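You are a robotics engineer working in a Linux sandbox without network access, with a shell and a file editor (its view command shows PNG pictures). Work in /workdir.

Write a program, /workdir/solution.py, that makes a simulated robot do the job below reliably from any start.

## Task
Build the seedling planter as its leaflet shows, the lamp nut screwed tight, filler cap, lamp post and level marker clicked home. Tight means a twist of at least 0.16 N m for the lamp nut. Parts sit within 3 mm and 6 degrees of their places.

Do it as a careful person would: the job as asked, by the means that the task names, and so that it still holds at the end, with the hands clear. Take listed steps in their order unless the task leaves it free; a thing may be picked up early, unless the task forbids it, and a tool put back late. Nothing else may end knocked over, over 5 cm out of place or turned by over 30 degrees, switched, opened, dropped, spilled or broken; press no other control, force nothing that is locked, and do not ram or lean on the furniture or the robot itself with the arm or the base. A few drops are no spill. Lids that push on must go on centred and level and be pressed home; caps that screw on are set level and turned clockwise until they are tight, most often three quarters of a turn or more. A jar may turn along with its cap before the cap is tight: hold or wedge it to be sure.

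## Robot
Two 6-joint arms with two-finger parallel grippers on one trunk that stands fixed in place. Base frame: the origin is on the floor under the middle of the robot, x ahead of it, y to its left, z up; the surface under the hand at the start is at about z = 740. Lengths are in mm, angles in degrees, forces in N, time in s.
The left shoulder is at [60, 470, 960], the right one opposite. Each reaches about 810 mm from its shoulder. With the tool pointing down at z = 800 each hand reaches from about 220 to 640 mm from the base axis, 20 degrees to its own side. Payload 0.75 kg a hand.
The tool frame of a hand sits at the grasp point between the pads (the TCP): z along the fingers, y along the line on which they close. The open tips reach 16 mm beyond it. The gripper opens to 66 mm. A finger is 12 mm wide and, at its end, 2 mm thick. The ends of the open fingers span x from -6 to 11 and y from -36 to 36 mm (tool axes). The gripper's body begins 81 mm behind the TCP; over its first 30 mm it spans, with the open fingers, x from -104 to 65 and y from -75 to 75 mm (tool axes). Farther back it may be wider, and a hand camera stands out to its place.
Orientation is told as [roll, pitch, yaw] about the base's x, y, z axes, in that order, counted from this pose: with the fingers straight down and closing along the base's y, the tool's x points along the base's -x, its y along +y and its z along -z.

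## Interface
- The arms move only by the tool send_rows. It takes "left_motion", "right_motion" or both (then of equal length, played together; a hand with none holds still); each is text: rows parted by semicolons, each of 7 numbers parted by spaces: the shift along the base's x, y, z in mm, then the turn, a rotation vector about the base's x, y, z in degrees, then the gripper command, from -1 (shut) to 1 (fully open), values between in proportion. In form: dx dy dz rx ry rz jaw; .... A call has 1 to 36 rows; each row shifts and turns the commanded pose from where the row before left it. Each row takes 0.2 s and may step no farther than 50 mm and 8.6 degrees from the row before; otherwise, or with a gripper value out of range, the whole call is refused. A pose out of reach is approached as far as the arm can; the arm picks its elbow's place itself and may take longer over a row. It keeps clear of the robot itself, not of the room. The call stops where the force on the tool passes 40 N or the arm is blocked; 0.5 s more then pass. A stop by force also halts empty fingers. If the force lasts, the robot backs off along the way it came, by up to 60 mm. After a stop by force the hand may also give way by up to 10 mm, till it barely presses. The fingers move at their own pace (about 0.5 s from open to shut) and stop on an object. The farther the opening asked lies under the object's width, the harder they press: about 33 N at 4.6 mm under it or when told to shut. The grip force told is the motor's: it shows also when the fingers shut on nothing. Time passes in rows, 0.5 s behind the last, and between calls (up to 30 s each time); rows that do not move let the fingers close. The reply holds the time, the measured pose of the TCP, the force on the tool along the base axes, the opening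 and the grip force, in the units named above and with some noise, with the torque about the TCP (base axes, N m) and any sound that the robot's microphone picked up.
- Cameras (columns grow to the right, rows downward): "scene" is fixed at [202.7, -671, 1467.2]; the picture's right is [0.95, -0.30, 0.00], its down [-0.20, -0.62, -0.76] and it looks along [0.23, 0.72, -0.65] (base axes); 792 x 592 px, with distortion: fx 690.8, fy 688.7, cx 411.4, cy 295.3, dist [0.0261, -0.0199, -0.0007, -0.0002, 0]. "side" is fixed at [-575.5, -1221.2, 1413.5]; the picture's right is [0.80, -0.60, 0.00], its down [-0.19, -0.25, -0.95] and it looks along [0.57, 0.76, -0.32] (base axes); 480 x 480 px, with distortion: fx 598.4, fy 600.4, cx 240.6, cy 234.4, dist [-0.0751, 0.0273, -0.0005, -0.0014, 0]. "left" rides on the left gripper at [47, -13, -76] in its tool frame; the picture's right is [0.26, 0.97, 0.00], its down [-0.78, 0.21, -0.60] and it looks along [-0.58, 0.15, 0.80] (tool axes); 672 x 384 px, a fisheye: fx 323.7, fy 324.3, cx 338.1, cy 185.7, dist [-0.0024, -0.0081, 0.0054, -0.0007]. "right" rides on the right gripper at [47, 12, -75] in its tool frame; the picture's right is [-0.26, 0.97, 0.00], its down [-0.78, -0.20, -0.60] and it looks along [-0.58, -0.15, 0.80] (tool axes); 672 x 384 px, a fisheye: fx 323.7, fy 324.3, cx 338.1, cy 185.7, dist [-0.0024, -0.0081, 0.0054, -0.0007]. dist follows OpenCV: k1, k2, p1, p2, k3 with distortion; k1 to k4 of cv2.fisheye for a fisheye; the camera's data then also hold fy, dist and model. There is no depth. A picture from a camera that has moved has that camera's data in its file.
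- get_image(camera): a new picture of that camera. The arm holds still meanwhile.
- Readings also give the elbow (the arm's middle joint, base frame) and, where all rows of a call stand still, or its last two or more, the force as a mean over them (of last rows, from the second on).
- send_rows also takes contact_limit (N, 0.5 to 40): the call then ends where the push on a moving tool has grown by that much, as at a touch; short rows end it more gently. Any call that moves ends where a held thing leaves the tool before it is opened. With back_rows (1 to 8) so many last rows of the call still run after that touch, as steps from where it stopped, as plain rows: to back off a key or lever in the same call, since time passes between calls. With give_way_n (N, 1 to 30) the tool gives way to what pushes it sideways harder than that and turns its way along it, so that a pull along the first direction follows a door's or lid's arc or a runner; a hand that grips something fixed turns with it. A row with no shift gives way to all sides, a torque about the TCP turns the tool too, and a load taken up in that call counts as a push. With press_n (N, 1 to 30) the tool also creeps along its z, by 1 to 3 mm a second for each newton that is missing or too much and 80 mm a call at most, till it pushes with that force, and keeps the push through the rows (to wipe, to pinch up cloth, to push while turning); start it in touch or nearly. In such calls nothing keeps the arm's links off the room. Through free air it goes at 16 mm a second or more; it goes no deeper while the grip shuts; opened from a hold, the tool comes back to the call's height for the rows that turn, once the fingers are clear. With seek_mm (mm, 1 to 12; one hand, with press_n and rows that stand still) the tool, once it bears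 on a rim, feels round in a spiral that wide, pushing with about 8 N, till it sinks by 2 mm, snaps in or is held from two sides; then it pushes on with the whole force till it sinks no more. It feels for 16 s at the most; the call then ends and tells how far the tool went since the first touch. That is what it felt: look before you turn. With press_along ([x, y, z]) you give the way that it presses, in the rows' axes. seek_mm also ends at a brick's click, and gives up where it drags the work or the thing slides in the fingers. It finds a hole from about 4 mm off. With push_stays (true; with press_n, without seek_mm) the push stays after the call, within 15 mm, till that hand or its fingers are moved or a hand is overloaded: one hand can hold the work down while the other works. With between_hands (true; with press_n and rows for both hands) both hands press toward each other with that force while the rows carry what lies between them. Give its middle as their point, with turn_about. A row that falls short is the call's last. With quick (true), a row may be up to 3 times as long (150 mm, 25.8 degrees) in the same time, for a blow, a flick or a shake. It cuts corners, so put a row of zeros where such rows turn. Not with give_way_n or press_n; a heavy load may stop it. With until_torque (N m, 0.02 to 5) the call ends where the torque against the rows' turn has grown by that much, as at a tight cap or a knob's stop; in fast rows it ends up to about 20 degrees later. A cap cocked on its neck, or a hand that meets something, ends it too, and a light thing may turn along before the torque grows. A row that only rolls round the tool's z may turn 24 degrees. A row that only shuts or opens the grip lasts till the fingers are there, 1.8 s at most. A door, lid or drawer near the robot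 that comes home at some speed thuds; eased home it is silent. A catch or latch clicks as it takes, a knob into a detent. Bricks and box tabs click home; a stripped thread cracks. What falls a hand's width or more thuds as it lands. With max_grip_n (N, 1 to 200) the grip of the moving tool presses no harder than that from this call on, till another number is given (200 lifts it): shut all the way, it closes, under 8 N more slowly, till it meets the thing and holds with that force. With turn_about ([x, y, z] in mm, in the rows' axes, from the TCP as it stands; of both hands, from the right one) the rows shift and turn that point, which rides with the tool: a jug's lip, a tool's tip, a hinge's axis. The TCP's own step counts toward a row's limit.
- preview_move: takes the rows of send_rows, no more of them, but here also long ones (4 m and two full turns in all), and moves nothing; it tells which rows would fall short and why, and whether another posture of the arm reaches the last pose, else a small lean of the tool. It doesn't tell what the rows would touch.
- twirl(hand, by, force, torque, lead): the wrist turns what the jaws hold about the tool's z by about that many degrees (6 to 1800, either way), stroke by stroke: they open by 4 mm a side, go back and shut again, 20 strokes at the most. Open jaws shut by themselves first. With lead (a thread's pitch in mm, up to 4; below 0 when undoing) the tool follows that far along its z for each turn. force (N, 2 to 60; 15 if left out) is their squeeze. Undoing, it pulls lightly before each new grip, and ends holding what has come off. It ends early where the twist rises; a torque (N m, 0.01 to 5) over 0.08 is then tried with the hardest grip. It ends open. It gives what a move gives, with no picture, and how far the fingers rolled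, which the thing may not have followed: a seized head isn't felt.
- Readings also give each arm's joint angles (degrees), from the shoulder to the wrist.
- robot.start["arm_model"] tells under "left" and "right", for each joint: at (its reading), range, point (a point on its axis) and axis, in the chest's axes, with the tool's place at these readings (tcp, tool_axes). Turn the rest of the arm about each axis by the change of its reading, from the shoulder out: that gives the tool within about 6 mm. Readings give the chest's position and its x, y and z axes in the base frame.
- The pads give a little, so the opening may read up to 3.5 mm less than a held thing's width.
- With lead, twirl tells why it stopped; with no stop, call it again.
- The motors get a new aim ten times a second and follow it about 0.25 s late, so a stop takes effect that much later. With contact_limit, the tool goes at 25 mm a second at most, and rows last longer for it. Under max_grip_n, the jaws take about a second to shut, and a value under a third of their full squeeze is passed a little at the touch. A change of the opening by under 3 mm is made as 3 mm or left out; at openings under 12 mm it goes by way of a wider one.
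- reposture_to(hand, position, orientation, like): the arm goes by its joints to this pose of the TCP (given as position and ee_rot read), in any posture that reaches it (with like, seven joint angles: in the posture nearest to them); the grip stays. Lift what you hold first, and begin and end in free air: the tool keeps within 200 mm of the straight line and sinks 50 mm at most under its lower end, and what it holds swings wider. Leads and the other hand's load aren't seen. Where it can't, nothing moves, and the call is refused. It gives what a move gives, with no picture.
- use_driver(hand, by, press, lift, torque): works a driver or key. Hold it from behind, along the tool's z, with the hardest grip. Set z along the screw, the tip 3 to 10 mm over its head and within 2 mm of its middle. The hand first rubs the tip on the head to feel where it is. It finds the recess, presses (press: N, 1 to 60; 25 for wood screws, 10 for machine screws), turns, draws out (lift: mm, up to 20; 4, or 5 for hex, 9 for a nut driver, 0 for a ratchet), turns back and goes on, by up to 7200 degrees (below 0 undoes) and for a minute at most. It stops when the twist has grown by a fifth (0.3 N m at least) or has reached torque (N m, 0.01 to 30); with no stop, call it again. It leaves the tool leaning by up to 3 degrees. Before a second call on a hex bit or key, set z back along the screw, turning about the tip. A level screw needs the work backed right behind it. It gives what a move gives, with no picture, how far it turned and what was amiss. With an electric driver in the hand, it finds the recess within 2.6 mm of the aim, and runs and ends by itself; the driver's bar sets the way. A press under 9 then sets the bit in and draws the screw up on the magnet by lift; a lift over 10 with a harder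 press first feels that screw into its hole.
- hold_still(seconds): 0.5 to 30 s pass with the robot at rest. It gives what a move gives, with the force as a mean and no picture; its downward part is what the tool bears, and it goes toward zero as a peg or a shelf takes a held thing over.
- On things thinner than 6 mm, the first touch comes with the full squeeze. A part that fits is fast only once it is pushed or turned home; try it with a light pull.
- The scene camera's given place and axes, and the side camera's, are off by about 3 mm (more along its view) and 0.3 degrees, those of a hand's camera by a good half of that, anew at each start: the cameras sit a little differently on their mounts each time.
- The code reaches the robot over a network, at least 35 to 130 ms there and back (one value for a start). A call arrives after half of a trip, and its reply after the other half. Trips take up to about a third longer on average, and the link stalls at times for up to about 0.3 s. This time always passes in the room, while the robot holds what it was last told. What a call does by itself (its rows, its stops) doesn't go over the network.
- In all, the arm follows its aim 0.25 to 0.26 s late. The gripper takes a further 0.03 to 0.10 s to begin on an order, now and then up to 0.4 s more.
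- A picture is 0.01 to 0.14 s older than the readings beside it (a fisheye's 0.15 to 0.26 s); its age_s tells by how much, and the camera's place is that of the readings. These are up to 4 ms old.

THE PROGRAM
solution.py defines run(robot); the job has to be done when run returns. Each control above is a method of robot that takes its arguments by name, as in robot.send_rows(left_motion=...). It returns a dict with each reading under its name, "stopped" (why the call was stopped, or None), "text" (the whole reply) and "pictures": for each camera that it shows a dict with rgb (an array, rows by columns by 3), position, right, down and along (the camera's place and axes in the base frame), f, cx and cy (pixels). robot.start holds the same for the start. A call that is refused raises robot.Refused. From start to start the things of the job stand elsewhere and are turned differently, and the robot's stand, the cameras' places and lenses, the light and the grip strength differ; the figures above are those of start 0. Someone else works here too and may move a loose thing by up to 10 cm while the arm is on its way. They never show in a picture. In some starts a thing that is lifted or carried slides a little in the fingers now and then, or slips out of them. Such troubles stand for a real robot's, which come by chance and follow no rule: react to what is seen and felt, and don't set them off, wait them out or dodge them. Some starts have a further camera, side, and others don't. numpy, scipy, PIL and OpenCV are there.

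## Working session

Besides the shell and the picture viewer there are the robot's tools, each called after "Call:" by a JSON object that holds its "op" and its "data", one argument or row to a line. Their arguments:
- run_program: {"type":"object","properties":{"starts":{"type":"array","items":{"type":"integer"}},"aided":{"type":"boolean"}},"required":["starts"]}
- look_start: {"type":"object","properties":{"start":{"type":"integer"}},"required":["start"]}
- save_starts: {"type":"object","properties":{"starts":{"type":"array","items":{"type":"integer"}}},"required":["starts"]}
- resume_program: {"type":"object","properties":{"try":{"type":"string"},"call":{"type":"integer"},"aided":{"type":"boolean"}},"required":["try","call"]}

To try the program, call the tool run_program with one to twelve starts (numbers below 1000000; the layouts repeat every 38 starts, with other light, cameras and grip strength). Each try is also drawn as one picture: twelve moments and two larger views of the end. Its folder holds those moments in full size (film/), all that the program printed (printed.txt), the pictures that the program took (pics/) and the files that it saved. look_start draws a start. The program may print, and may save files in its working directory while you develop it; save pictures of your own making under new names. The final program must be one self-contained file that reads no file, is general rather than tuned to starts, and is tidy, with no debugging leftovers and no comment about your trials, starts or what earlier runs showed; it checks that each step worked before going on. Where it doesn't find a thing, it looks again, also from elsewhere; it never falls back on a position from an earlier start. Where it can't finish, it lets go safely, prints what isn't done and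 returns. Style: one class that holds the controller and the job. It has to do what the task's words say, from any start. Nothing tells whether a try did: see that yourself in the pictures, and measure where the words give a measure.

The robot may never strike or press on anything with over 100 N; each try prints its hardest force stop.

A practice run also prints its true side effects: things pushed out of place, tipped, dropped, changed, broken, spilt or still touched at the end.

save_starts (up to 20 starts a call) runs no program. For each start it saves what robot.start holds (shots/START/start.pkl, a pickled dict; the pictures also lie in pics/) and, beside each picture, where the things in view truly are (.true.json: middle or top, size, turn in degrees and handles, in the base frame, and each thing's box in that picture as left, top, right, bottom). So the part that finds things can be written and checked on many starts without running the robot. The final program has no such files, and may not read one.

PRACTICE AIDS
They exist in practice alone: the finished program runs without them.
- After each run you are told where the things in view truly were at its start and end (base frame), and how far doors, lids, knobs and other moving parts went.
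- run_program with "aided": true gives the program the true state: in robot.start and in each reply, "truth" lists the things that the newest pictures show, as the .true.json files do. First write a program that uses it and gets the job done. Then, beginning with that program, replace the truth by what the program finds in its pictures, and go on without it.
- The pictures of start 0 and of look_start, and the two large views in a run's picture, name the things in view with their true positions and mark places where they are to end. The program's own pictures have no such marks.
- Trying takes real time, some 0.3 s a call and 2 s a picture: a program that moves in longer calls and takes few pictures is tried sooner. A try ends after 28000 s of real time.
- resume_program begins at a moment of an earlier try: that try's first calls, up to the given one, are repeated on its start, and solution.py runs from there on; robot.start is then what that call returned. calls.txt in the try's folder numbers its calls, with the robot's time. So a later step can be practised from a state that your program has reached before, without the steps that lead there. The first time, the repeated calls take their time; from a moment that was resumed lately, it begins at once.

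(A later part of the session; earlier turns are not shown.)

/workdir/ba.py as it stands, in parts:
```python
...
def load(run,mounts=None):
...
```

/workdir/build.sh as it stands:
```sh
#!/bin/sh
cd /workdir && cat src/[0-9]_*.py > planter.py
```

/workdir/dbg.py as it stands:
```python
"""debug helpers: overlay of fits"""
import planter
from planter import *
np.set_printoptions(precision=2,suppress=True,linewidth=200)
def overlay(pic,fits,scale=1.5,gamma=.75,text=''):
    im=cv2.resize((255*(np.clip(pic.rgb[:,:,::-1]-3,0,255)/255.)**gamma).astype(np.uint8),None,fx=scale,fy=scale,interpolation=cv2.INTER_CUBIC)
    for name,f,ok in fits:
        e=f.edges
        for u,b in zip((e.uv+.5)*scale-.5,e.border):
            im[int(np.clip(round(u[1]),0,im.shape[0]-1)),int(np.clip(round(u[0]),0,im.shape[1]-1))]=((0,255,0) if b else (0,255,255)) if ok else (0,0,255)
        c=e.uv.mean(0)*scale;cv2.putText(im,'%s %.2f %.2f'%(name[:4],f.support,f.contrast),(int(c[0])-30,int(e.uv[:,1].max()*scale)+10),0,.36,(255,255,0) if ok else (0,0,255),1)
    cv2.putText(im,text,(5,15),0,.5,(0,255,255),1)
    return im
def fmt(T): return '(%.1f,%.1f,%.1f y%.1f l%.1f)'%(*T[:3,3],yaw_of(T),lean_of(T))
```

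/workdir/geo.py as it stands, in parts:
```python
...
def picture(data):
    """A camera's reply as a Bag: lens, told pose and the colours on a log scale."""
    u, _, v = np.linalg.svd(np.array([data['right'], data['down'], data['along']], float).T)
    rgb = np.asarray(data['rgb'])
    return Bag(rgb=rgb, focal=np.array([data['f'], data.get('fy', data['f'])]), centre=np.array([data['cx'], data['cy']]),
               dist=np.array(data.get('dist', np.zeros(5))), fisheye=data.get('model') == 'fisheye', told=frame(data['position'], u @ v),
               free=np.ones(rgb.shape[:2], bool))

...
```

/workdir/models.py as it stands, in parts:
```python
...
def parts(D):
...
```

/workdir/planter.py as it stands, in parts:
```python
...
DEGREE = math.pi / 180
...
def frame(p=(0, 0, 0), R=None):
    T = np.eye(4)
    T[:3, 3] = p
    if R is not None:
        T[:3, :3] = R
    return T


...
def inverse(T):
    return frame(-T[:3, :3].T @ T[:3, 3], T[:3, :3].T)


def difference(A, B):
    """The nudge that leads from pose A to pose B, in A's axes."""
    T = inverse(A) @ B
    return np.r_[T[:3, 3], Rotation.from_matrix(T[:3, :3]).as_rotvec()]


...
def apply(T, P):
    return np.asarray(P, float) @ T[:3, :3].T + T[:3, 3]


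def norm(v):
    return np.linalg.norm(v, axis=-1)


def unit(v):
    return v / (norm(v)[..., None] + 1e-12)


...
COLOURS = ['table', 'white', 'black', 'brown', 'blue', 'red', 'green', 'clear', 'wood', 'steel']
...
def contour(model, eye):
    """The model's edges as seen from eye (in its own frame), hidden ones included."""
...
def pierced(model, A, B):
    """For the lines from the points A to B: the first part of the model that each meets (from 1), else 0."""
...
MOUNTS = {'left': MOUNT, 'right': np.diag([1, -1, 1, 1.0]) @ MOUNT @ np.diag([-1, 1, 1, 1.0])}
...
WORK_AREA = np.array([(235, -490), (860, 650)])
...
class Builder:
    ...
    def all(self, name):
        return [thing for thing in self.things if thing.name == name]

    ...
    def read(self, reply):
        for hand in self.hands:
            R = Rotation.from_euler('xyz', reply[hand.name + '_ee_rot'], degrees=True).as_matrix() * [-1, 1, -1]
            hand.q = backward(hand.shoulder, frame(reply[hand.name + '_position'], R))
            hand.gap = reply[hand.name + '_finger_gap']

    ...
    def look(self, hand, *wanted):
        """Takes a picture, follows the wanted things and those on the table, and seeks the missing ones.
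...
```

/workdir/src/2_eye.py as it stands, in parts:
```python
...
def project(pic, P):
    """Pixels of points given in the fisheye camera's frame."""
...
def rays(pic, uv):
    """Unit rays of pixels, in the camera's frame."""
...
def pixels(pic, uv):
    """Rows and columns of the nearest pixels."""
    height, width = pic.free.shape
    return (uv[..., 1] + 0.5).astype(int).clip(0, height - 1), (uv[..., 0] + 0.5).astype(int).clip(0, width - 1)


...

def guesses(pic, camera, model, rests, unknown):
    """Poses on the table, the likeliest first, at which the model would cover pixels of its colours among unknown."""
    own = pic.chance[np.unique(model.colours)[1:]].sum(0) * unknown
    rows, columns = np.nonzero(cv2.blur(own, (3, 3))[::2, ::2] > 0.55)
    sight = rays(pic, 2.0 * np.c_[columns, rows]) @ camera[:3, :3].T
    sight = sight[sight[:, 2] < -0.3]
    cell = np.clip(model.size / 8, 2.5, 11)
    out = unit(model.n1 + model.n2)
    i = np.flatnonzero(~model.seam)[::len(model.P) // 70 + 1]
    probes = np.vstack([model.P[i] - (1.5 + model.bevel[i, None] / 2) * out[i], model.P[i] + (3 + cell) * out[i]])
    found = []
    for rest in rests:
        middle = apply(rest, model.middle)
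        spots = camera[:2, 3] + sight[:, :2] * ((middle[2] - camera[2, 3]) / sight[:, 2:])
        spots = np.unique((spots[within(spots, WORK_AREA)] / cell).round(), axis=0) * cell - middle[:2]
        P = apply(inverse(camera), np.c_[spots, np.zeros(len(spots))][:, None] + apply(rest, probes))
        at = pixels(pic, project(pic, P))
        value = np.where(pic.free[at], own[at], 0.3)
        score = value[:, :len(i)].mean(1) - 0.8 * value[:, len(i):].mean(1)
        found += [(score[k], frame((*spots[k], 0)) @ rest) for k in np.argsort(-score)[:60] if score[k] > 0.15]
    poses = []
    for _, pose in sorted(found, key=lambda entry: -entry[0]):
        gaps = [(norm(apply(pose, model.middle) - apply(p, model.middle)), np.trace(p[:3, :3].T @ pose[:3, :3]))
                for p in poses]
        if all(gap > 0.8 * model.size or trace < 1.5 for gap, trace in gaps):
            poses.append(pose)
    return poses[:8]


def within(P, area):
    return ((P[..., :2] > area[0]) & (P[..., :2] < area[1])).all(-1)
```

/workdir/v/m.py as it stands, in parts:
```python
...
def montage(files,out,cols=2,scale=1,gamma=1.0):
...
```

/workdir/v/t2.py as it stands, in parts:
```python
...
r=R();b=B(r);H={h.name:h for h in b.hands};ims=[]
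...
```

View /workdir/v/a.png

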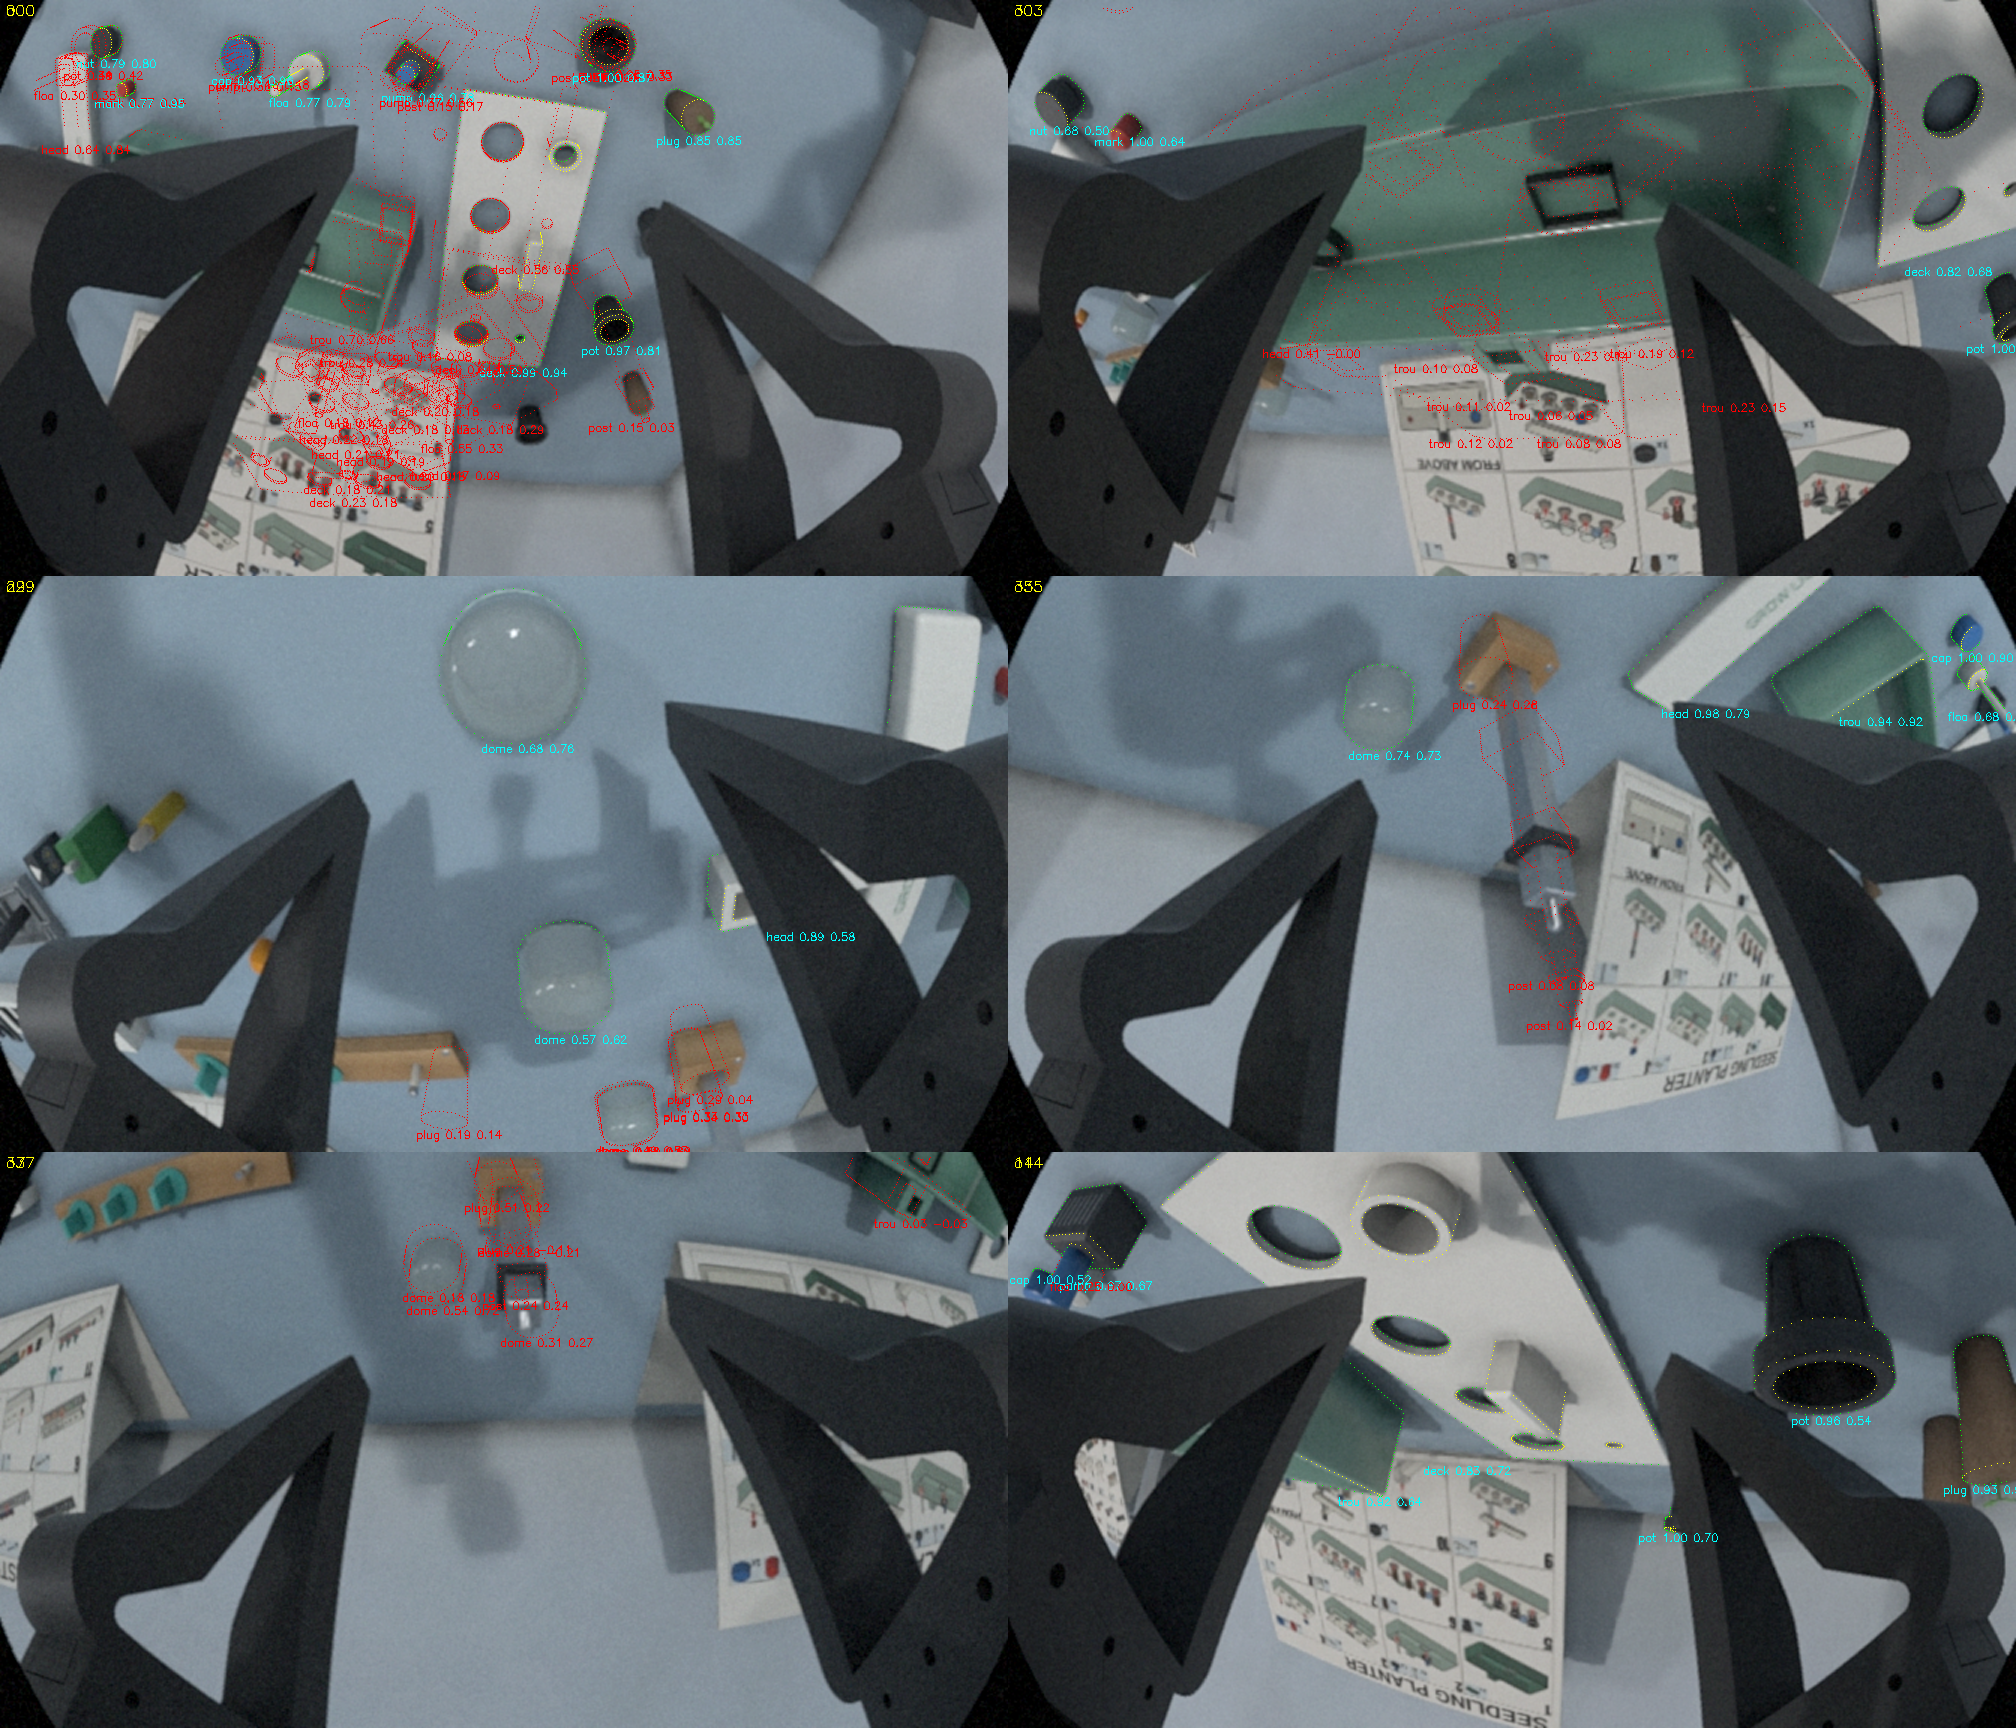

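```bash
cd /workdir && cat > v/t3.py <<'EOF'
import sys;sys.path.insert(0,'/workdir')
from dbg import *
import pickle
log=pickle.load(open('runs/006_start1/log.pkl','rb'))
seq=[dict(h=h,pic=log[0]['r']['pictures'][h],r=log[0]['r']) for h in MOUNTS]+[l for l in log if l['tag']=='pic' and l['h'] in MOUNTS]
for i,l in enumerate(seq):
    h=l['h'];d=l['r'];p=l['pic']
    T=frame(d[h+'_position'],Rotation.from_euler('xyz',d[h+'_ee_rot'],degrees=True).as_matrix()*[-1,1,-1])
    u,_,v=np.linalg.svd(np.array([p['right'],p['down'],p['along']],float).T);C=frame(p['position'],u@v)
    e=difference(T@MOUNTS[h],C);e[3:]/=DEGREE
    if i%3==0 or i>34: print(i,h,e,p.get('age_s'),d[h+'_joint angles'])
print(p['position'],p['right'],d['text'])
EOF
python v/t3.py
```

```text
0 left [ 0.21 -0.14  0.26 -0.02  0.09  0.08] 0.201 [40.7, 7.9, 0.0, 80.0, 0.1, 92.7, 40.6]
3 left [ 0.35 -0.17 -0.23 -0.03  0.07  0.08] 0.209 [40.1, 37.1, 0.0, 78.2, 1.1, 42.2, -0.6]
6 left [0.3  0.08 0.3  0.02 0.03 0.06] 0.199 [47.0, 34.8, 0.0, 72.0, -11.9, 64.7, 50.9]
9 left [ 0.19  0.04  0.42 -0.12  0.02  0.09] 0.222 [48.8, 27.6, 0.0, 96.5, -0.8, 55.2, 79.1]
12 left [0.65 0.34 0.06 0.02 0.02 0.13] 0.202 [59.0, 42.8, 0.0, 73.3, -8.9, 56.6, 53.1]
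15 left [ 0.09  0.13  0.42 -0.05  0.02  0.07] 0.2 [45.3, 30.0, 0.0, 103.2, -35.9, 45.1, 100.2]
18 right [ 0.43  0.18 -0.41 -0.02  0.05  0.1 ] 0.186 [37.9, 42.9, 0.0, 60.7, 6.4, 47.3, -10.7]
21 right [ 0.79 -0.12 -0.4  -0.04  0.04  0.11] 0.188 [44.5, 29.3, 0.0, 96.1, 1.1, 55.0, -16.4]
24 right [ 0.75 -0.33  0.1  -0.12  0.01  0.12] 0.184 [29.2, 43.6, 0.0, 55.0, 1.0, 82.7, -51.0]
27 right [ 0.13 -0.25 -0.71  0.01 -0.01  0.1 ] 0.195 [29.7, 29.6, 0.0, 104.9, -19.5, 28.7, 45.2]
30 right [ 0.19 -0.28 -0.55 -0.02 -0.04  0.06] 0.202 [20.5, 8.6, 0.0, 137.8, -13.9, 19.0, 33.2]
33 right [ 0.37 -0.13 -0.68 -0.05 -0.01  0.08] 0.209 [16.3, 23.0, 0.0, 96.6, -0.2, 25.3, 1.1]
35 right [ 0.41  0.25 -0.24 -0.05 -0.02  0.06] 0.181 [4.1, 28.6, 0.0, 73.1, 19.3, 61.3, -47.7]
36 right [ 0.05 -0.31 -0.53  0.03 -0.02  0.08] 0.187 [26.1, 26.4, 0.0, 76.5, -16.6, 57.6, 42.2]
37 right [ 0.27 -1.7   0.81  0.43  0.06 -0.06] 0.199 [16.4, 50.5, 0.0, 13.8, -0.3, 101.1, 2.7]
[ 559.8 -307.3 1101.1] [0.01 1.   0.07] time_s: 129.0
left_position: [299.2, 301.5, 1002.0]
left_ee_rot: [-0.2, -0.1, -0.1]
left_contact_force: [1.1, -1.4, 1.1]
left_ft_torque: [0.01, 0.01, 0.0]
left_finger_gap: 65.9
left_grip_force: 0.0
left_joint angles: [35.1, -11.4, 0.0, 113.8, 0.1, 77.4, 34.9]
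left_elbow: [58.9, 470.8, 1265.9]
right_position: [626.0, -304.0, 1041.5]
right_ee_rot: [0.5, -14.6, 13.5]
right_contact_force: [-7.6, -2.2, -2.0]
right_ft_torque: [-0.07, -0.12, -0.08]
right_finger_gap: 65.9
right_grip_force: 0.0
right_joint angles: [16.4, 50.5, 0.0, 13.8, -0.3, 101.1, 2.7]
right_elbow: [317.9, -394.2, 1104.9]
right hand out of reach, approached as far as the arm can: row 4 (row 4: the arm is stretched; short by 7.0 mm and 1.0 degrees)
right joints allow a turn about the tool's z of: [170.0, -170.0]
chest position: [-0.1, -0.2, 960.2]
chest axes: [[1.0, 0.0, 0.0], [0.0, 1.0, 0.0], [0.0, 0.0, 1.0]]
```

```bash
cd /workdir && python - <<'EOF'
s=open('src/2_eye.py').read()
a=s.index('def guesses(');b=s.index('def within(')
s=s[:a]+'''def patches(pic, camera, chance, height, cell, swell):
    """The likely pixels, cast onto a level plane: the middles of the cells of each connected patch."""
    rows, columns = np.nonzero(cv2.blur(chance, (3, 3))[::2, ::2] > 0.55)
    sight = rays(pic, 2.0 * np.c_[columns, rows]) @ camera[:3, :3].T
    sight = sight[sight[:, 2] < -0.3]
    spots = camera[:2, 3] + sight[:, :2] * ((height - camera[2, 3]) / sight[:, 2:])
    grid = np.zeros((np.ptp(WORK_AREA, axis=0) // cell + 1).astype(int), np.uint8)
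    grid[tuple(((spots[within(spots, WORK_AREA)] - WORK_AREA[0]) // cell).astype(int).T)] = 1
    count, labels = cv2.connectedComponents(cv2.dilate(grid, np.ones((2 * swell + 1,) * 2, np.uint8)))
    return [(np.argwhere(labels == k) + 0.5) * cell + WORK_AREA[0] for k in range(1, count)
            if 0.15 < grid[labels == k].sum() / 100]


def guesses(pic, camera, model, rests, unknown):
    """Poses on the table, the likeliest first, at which the model's outline would bound its colours among unknown."""
    body = model.parts[0]
    seed, size = (body.lo + body.hi) / 2, norm(body.hi - body.lo) / 2
    cell = np.clip(size / 10, 2, 9)
    own = pic.chance[np.unique(model.colours)[1:]].sum(0)
    found = []
    for spots in patches(pic, camera, pic.chance[model.colours[1]] * unknown, apply(rests[0], seed)[2], cell, 2):
        spots = spots[::len(spots) // 900 + 1]
        for rest in rests:
            shifts = np.c_[spots - apply(rest, seed)[:2], np.zeros(len(spots))]
            eye = apply(inverse(rest), camera[:3, 3] - np.median(shifts, 0))
            c = contour(model, eye)
            i = np.flatnonzero(c.outline & c.seen & (model.colours[c.part] != COLOURS.index('steel')))
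            i = i[::len(i) // 90 + 1]
            start, sight = c.P[i] + c.lift[i], 300 * unit(c.P[i] - eye)
            i = i[pierced(model, start, start - sight) + pierced(model, start, start + sight) == 0]
            inside, outside = (pixels(pic, project(pic, apply(inverse(camera), shifts[:, None] + apply(rest, P))))
                               for P in (c.P[i] - cell * c.across[i], c.P[i] + cell * c.across[i]))
            step = np.where(pic.free[inside] & pic.free[outside], own[inside] * unknown[inside] - own[outside], 0.15)
            score = step.sum(1) / max(len(i), 1)
            found += [(score[k], frame(shifts[k]) @ rest) for k in np.argsort(-score)[:40] if score[k] > 0.3]
    poses = []
    for _, pose in sorted(found, key=lambda entry: -entry[0]):
        if all(norm(apply(pose, seed) - apply(p, seed)) > size or np.trace(p[:3, :3].T @ pose[:3, :3]) < 0.9 for p in poses):
            poses.append(pose)
    return poses[:6]


'''+s[b:]
open('src/2_eye.py','w').write(s)
EOF
./build.sh; python v/t2.py | cut -c1-330 | head -40
```

```text
0 l 1.9s dec:0.99/0.93 !dec:0.65/0.59 hea:0.66/0.88 pum:0.96/0.78 pot:1.00/0.87 !pot:0.99/0.81 pot:0.99/0.81 plu:0.85/0.85 flo:0.77/0.79 cap:0.93/0.96 nut:0.79/0.80 mar:0.73/0.94 MISSING ['trough', 'post', 'pot', 'pot', 'plug', 'plug', 'plug', 'dome', 'dome', 'dome', 'dome']
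1 r 1.1s dec:0.96/0.92 pum:0.96/0.75 pot:1.00/0.09 flo:0.85/0.91 cap:0.96/0.98 nut:1.00/0.92 mar:0.73/0.98 tro:0.83/0.68 !tro:0.76/0.70 hea:0.77/0.86 pos:0.83/0.43 dom:0.78/0.65 !dom:0.55/0.53 !dom:0.53/0.53 !dom:0.53/0.53 !dom:0.53/0.53 MISSING ['pot', 'pot', 'plug', 'plug', 'plug', 'dome', 'dome', 'dome']
2 l 0.3s tro:0.87/0.67 dec:0.81/0.89 hea:0.60/0.49 nut:0.80/0.59 mar:1.00/0.76 pot:1.00/0.94 MISSING ['pot', 'plug', 'plug', 'plug', 'dome', 'dome', 'dome']
3 l 0.2s tro:0.89/0.62 dec:0.82/0.69 pos:0.83/0.34 pot:1.00/0.83 nut:0.67/0.51 mar:1.00/0.64 MISSING ['pot', 'plug', 'plug', 'plug', 'dome', 'dome', 'dome']
4 l 0.2s tro:0.85/0.64 hea:0.84/0.71 pos:0.77/0.36 nut:0.88/0.42 mar:1.00/0.86 MISSING ['pot', 'plug', 'plug', 'plug', 'dome', 'dome', 'dome']
5 l 0.2s tro:0.86/0.65 dec:0.98/0.78 MISSING ['pot', 'plug', 'plug', 'plug', 'dome', 'dome', 'dome']
6 l 0.3s tro:0.89/0.65 dec:0.79/0.91 pot:0.77/0.50 pot:1.00/0.91 plu:0.58/0.30 pot:0.90/0.80 plu:0.92/0.93 !plu:0.69/0.91 MISSING ['plug', 'plug', 'dome', 'dome', 'dome']
7 l 0.2s tro:0.88/0.61 dec:0.85/0.85 pos:1.00/0.22 pum:0.89/0.70 pot:1.00/0.75 pot:1.00/0.32 flo:0.76/0.26 MISSING ['plug', 'plug', 'dome', 'dome', 'dome']
8 l 0.2s tro:0.80/0.73 dec:0.94/0.69 hea:0.69/0.70 pum:1.00/0.69 flo:0.67/0.35 cap:0.93/0.64 nut:0.61/0.59 mar:0.80/0.79 MISSING ['plug', 'plug', 'dome', 'dome', 'dome']
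9 l 0.2s tro:0.91/0.82 dec:0.80/0.79 pum:0.98/0.79 pot:1.00/0.91 pot:1.00/0.95 pot:0.95/0.59 plu:1.00/0.94 flo:0.74/0.53 cap:0.83/0.79 MISSING ['plug', 'plug', 'dome', 'dome', 'dome']
10 l 0.2s tro:0.93/0.81 dec:0.97/0.56 hea:0.67/0.66 pum:0.96/0.63 pot:1.00/0.88 flo:0.80/0.56 cap:0.97/0.85 MISSING ['plug', 'plug', 'dome', 'dome', 'dome']
11 l 0.3s tro:0.92/0.74 dec:1.00/0.43 hea:0.87/0.70 pos:0.91/0.12 flo:0.95/0.48 cap:0.96/0.95 nut:0.67/0.62 mar:1.00/0.84 MISSING ['plug', 'plug', 'dome', 'dome', 'dome']
12 l 0.2s tro:0.89/0.73 dec:0.93/0.56 pum:0.94/0.81 pot:1.00/0.76 flo:0.77/0.09 cap:1.00/0.73 MISSING ['plug', 'plug', 'dome', 'dome', 'dome']
13 l 0.2s tro:0.92/0.65 hea:0.72/0.72 flo:0.76/0.33 cap:0.98/0.83 nut:0.62/0.47 mar:0.87/0.75 MISSING ['plug', 'plug', 'dome', 'dome', 'dome']
14 l 0.2s tro:0.93/0.64 dec:0.82/0.73 pum:0.87/0.67 pot:1.00/0.72 pot:0.96/0.54 plu:0.95/0.50 !flo:0.25/0.00 cap:1.00/0.52 MISSING ['plug', 'plug', 'dome', 'dome', 'dome']
15 l 0.2s tro:1.00/0.61 dec:0.93/0.84 pot:0.80/0.67 pot:0.82/0.88 pot:1.00/0.93 pot:1.00/0.91 plu:0.92/0.85 MISSING ['plug', 'plug', 'dome', 'dome', 'dome']
16 r 0.3s tro:0.78/0.62 hea:0.85/0.92 pos:0.95/0.38 pum:0.89/0.49 flo:0.76/0.62 !dom:0.63/0.58 !dom:0.60/0.68 !dom:0.63/0.58 !dom:0.60/0.68 !dom:0.63/0.58 !dom:0.60/0.68 MISSING ['plug', 'plug', 'dome', 'dome', 'dome']
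17 r 0.2s tro:0.84/0.64 dec:0.93/0.87 hea:1.00/0.74 pos:0.90/0.21 pum:0.94/0.69 flo:0.71/0.61 MISSING ['plug', 'plug', 'dome', 'dome', 'dome']
18 r 0.2s tro:0.97/0.72 dec:0.84/0.98 hea:1.00/0.82 pum:1.00/0.73 !plu:0.18/0.25 MISSING ['plug', 'plug', 'dome', 'dome', 'dome']
19 r 0.2s tro:0.79/0.47 hea:0.97/0.75 nut:0.79/0.31 mar:0.93/0.94 MISSING ['plug', 'plug', 'dome', 'dome', 'dome']
20 r 0.2s tro:0.77/0.63 hea:0.83/0.72 pos:0.92/0.30 dom:1.00/0.70 nut:0.67/0.32 mar:0.90/0.89 !dom:0.65/0.52 !dom:0.65/0.52 !dom:0.65/0.52 MISSING ['plug', 'plug', 'dome', 'dome', 'dome']
21 r 0.2s tro:0.84/0.53 dec:0.86/0.71 hea:0.97/0.85 pos:1.00/0.26 pum:0.98/0.73 flo:0.58/0.74 cap:0.94/0.97 nut:0.73/0.57 mar:0.97/0.92 MISSING ['plug', 'plug', 'dome', 'dome', 'dome']
22 r 0.2s tro:0.80/0.47 dec:0.61/0.54 hea:0.97/0.70 pum:0.97/0.93 pot:0.82/0.86 flo:0.72/0.63 cap:1.00/0.97 nut:0.71/0.58 mar:1.00/0.91 MISSING ['plug', 'plug', 'dome', 'dome', 'dome']
23 r 0.2s tro:0.85/0.72 hea:0.98/0.93 pos:0.92/0.26 dom:0.71/0.48 dom:0.70/0.68 !dom:0.63/0.55 !dom:0.65/0.65 !dom:0.65/0.65 MISSING ['plug', 'plug', 'dome', 'dome']
24 r 0.2s tro:0.83/0.71 dec:0.98/0.87 hea:0.94/0.97 pos:0.83/0.20 pum:1.00/0.83 !flo:0.44/0.32 nut:0.68/0.47 !dom:0.93/0.69 !dom:0.93/0.69 MISSING ['plug', 'plug', 'dome', 'dome']
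25 r 0.2s tro:0.76/0.88 hea:0.87/0.76 pos:0.97/0.14 !dom:0.48/0.48 flo:0.66/0.63 cap:1.00/0.95 mar:0.93/0.86 dom:0.68/0.61 !dom:0.39/0.39 !dom:0.39/0.39 MISSING ['plug', 'plug', 'dome']
26 r 0.2s tro:0.91/0.89 hea:1.00/0.86 pos:0.90/0.10 dom:0.66/0.59 mar:1.00/0.79 MISSING ['plug', 'plug', 'dome']
27 r 0.2s hea:0.96/0.62 pos:0.84/0.31 dom:0.86/0.13 !dom:0.29/0.71 MISSING ['plug', 'plug', 'dome', 'dome']
28 r 0.2s hea:0.85/0.85 pos:0.91/0.29 dom:0.54/0.58 !dom:0.26/0.25 !dom:0.26/0.25 MISSING ['plug', 'plug', 'dome', 'dome']
29 r 0.2s hea:0.89/0.58 pos:0.87/0.27 dom:0.69/0.76 !dom:0.47/0.60 !dom:0.56/0.64 !dom:0.47/0.71 !dom:0.56/0.64 !dom:0.47/0.71 MISSING ['plug', 'plug', 'dome', 'dome']
30 r 0.2s hea:0.86/0.66 pos:0.92/0.26 dom:0.64/0.54 !dom:0.47/0.62 !dom:0.77/0.39 !dom:0.77/0.39 MISSING ['plug', 'plug', 'dome', 'dome']
31 r 0.1s hea:0.83/0.58 pos:0.84/0.42 dom:0.57/0.44 MISSING ['plug', 'plug', 'dome', 'dome']
32 r 0.2s tro:0.89/0.75 dec:0.94/0.68 hea:1.00/0.82 pum:0.97/0.83 dom:0.69/0.67 dom:0.57/0.59 flo:0.58/0.72 cap:1.00/0.97 nut:0.69/0.69 mar:0.90/0.94 dom:0.73/0.70 MISSING ['plug', 'plug', 'dome']
33 r 0.2s tro:0.93/0.75 hea:1.00/0.90 pos:0.86/0.36 !dom:0.64/0.78 dom:0.70/0.79 MISSING ['plug', 'plug']
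34 r 0.1s tro:1.00/0.94 pos:0.85/0.66 dom:0.84/0.80 MISSING ['plug', 'plug']
35 r 0.1s tro:0.94/0.92 hea:0.98/0.79 pos:0.82/0.49 dom:0.73/0.73 flo:0.68/0.62 cap:1.00/0.90 MISSING ['plug', 'plug']
36 r 0.1s pos:0.79/0.35 dom:0.95/0.85 dom:0.65/0.75 MISSING ['plug', 'plug']
37 r 0.2s !tro:0.03/-0.02 !pos:0.39/0.46 !dom:0.18/0.18 !dom:0.53/0.73 MISSING ['plug', 'plug', 'dome']
trough (551.4,37.7,739.9 y-99.0 l0.2); deck (542.8,277.9,739.7 y4.6 l0.0); head (528.6,-289.5,739.9 y179.5 l0.0); post (680.4,-297.4,739.8 y-0.4 l0.1); pump (391.8,161.5,740.0 y66.0 l0.1); pot (337.8,300.3,739.9 y0.0 l0.0); pot (592.5,398.5,740.0 y0.0 l0.0); pot (773.7,362.8,739.9 y-0.0 l0.0); pot (484.6,404.9,739.9 y-0.0 l0.0);
 [ 0.15  0.12  0.14  0.14  2.48  0.76  0.    0.   -0.02  0.    0.01  0.  ] [ 4.42 -0.99  0.87]
```

```bash
cd /workdir && cat > v/t4.py <<'EOF'
import sys;sys.path.insert(0,'/workdir')
exec(open('v/t2.py').read().split('for i,l in enumerate(seq)')[0])
import v.m as M
out=[]
want={27:'dome',28:'dome',29:'dome',30:'dome',31:'dome',36:'dome',20:'nut',21:'nut',19:'nut',10:'float',11:'float',9:'float'}
for i,l in enumerate(seq[:37]):
    r.pic=l['pic'];b.read(l['r']);b.look(H[l['h']])
    if i in want:
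        fs=[e for e in b.fits if e[0]==want[i]]
        if not fs: continue
        e=max(fs,key=lambda e:np.ptp(e[1].edges.uv,axis=0).prod());c=(e[1].edges.uv.min(0)+e[1].edges.uv.max(0))/2;h=np.ptp(e[1].edges.uv,axis=0).max()*.65;k=180/h
        im=cv2.warpAffine(np.clip((b.pic.rgb[:,:,::-1]-30)*1.6,0,255).astype(np.uint8),np.array([[k,0,180-k*c[0]],[0,k,180-k*c[1]]]),(360,360),flags=cv2.INTER_CUBIC)
        for u in (e[1].edges.uv-c)*k+180: cv2.circle(im,(int(u[0]),int(u[1])),1,(0,0,255),-1)
        out.append(im)
M.montage(out,'v/a.png',4)
EOF
python v/t4.py
```

```text
(no output)
```

View /workdir/v/a.png

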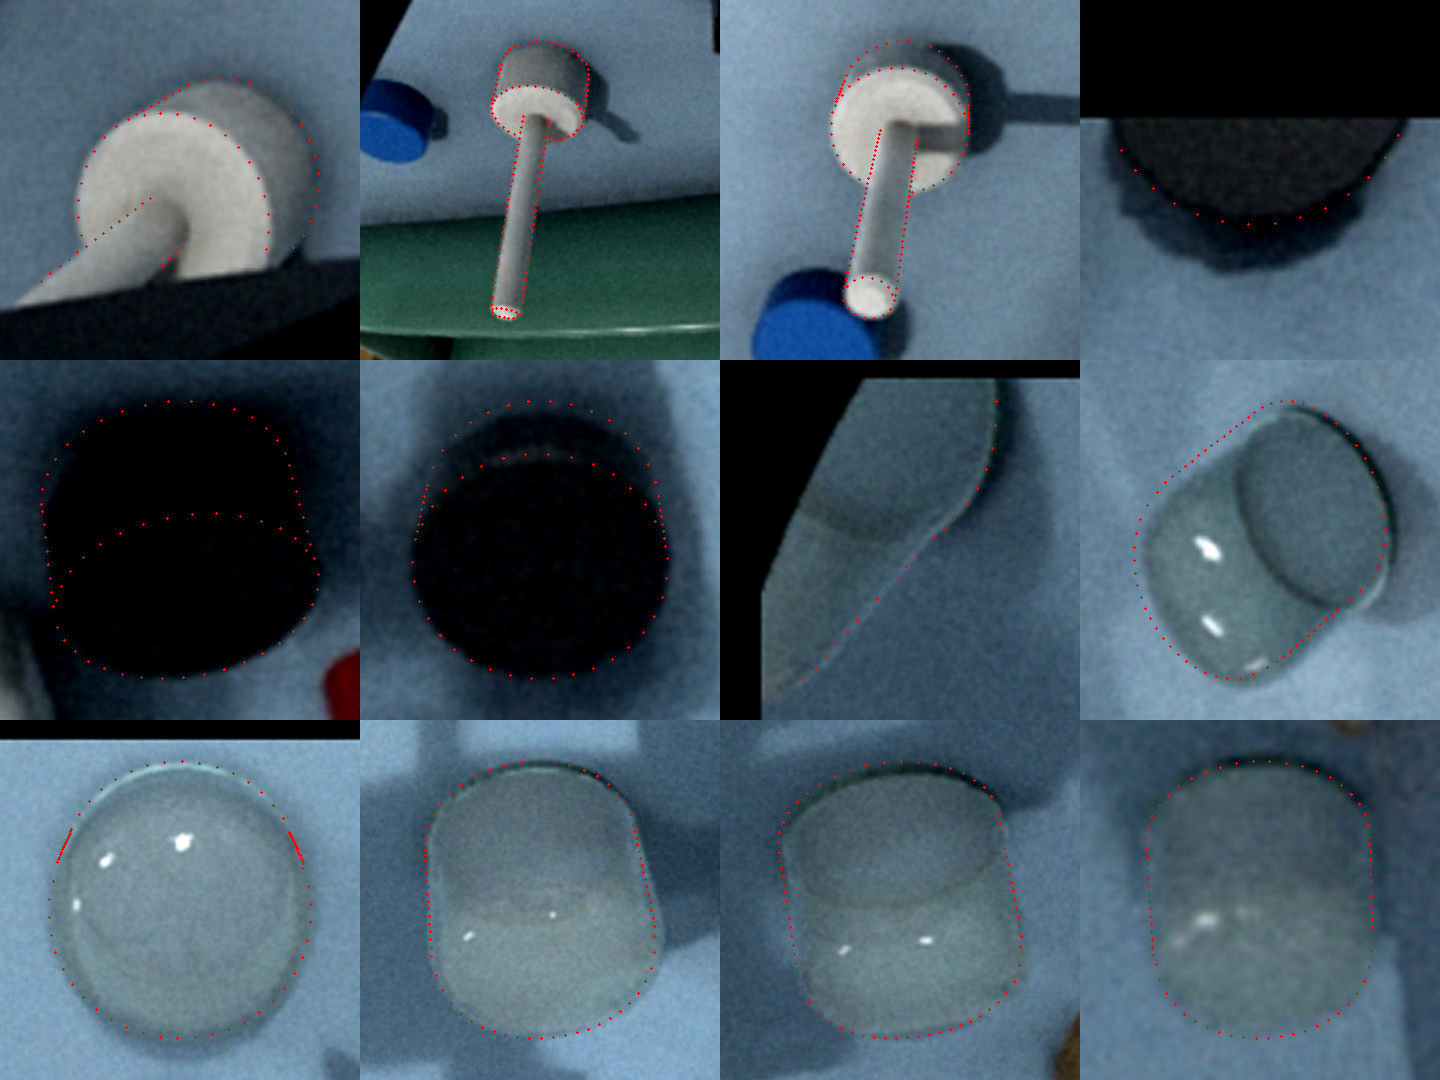

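```bash
cd /workdir && cat > v/top.py <<'EOF'
import sys;sys.path.insert(0,'/workdir')
import geo,pickle,numpy as np,cv2
import v.m as M
out=[]
for i in map(int,sys.argv[1:]):
    d=pickle.load(open(f'shots/{i}/start.pkl','rb'));p=geo.picture(d['pictures']['scene']);k=2.4
    X,Y=np.meshgrid(np.arange(950,100,-k),np.arange(720,-560,-k),indexing='ij')
    P=geo.apply(geo.inverse(p.told),np.dstack([X,Y,0*X+745]));uv=geo.project(p,P).astype(np.float32)
    im=cv2.remap((255*(p.rgb[:,:,::-1]/255.)**.7).astype(np.uint8),uv,None,cv2.INTER_LINEAR)
    for x in (200,250,700): cv2.line(im,(0,int((950-x)/k)),(600,int((950-x)/k)),(0,255,255),1)
    for y in (-480,-150,0,200): cv2.line(im,(int((720-y)/k),0),(int((720-y)/k),400),(0,200,0),1)
    cv2.putText(im,str(i),(5,20),0,.7,(0,0,255),2);out.append(im)
M.montage(out,'v/a.png',3)
EOF
python v/top.py 1 2 3 4 5 6 7 8 9 10 11 12
```

```text
(no output)
```

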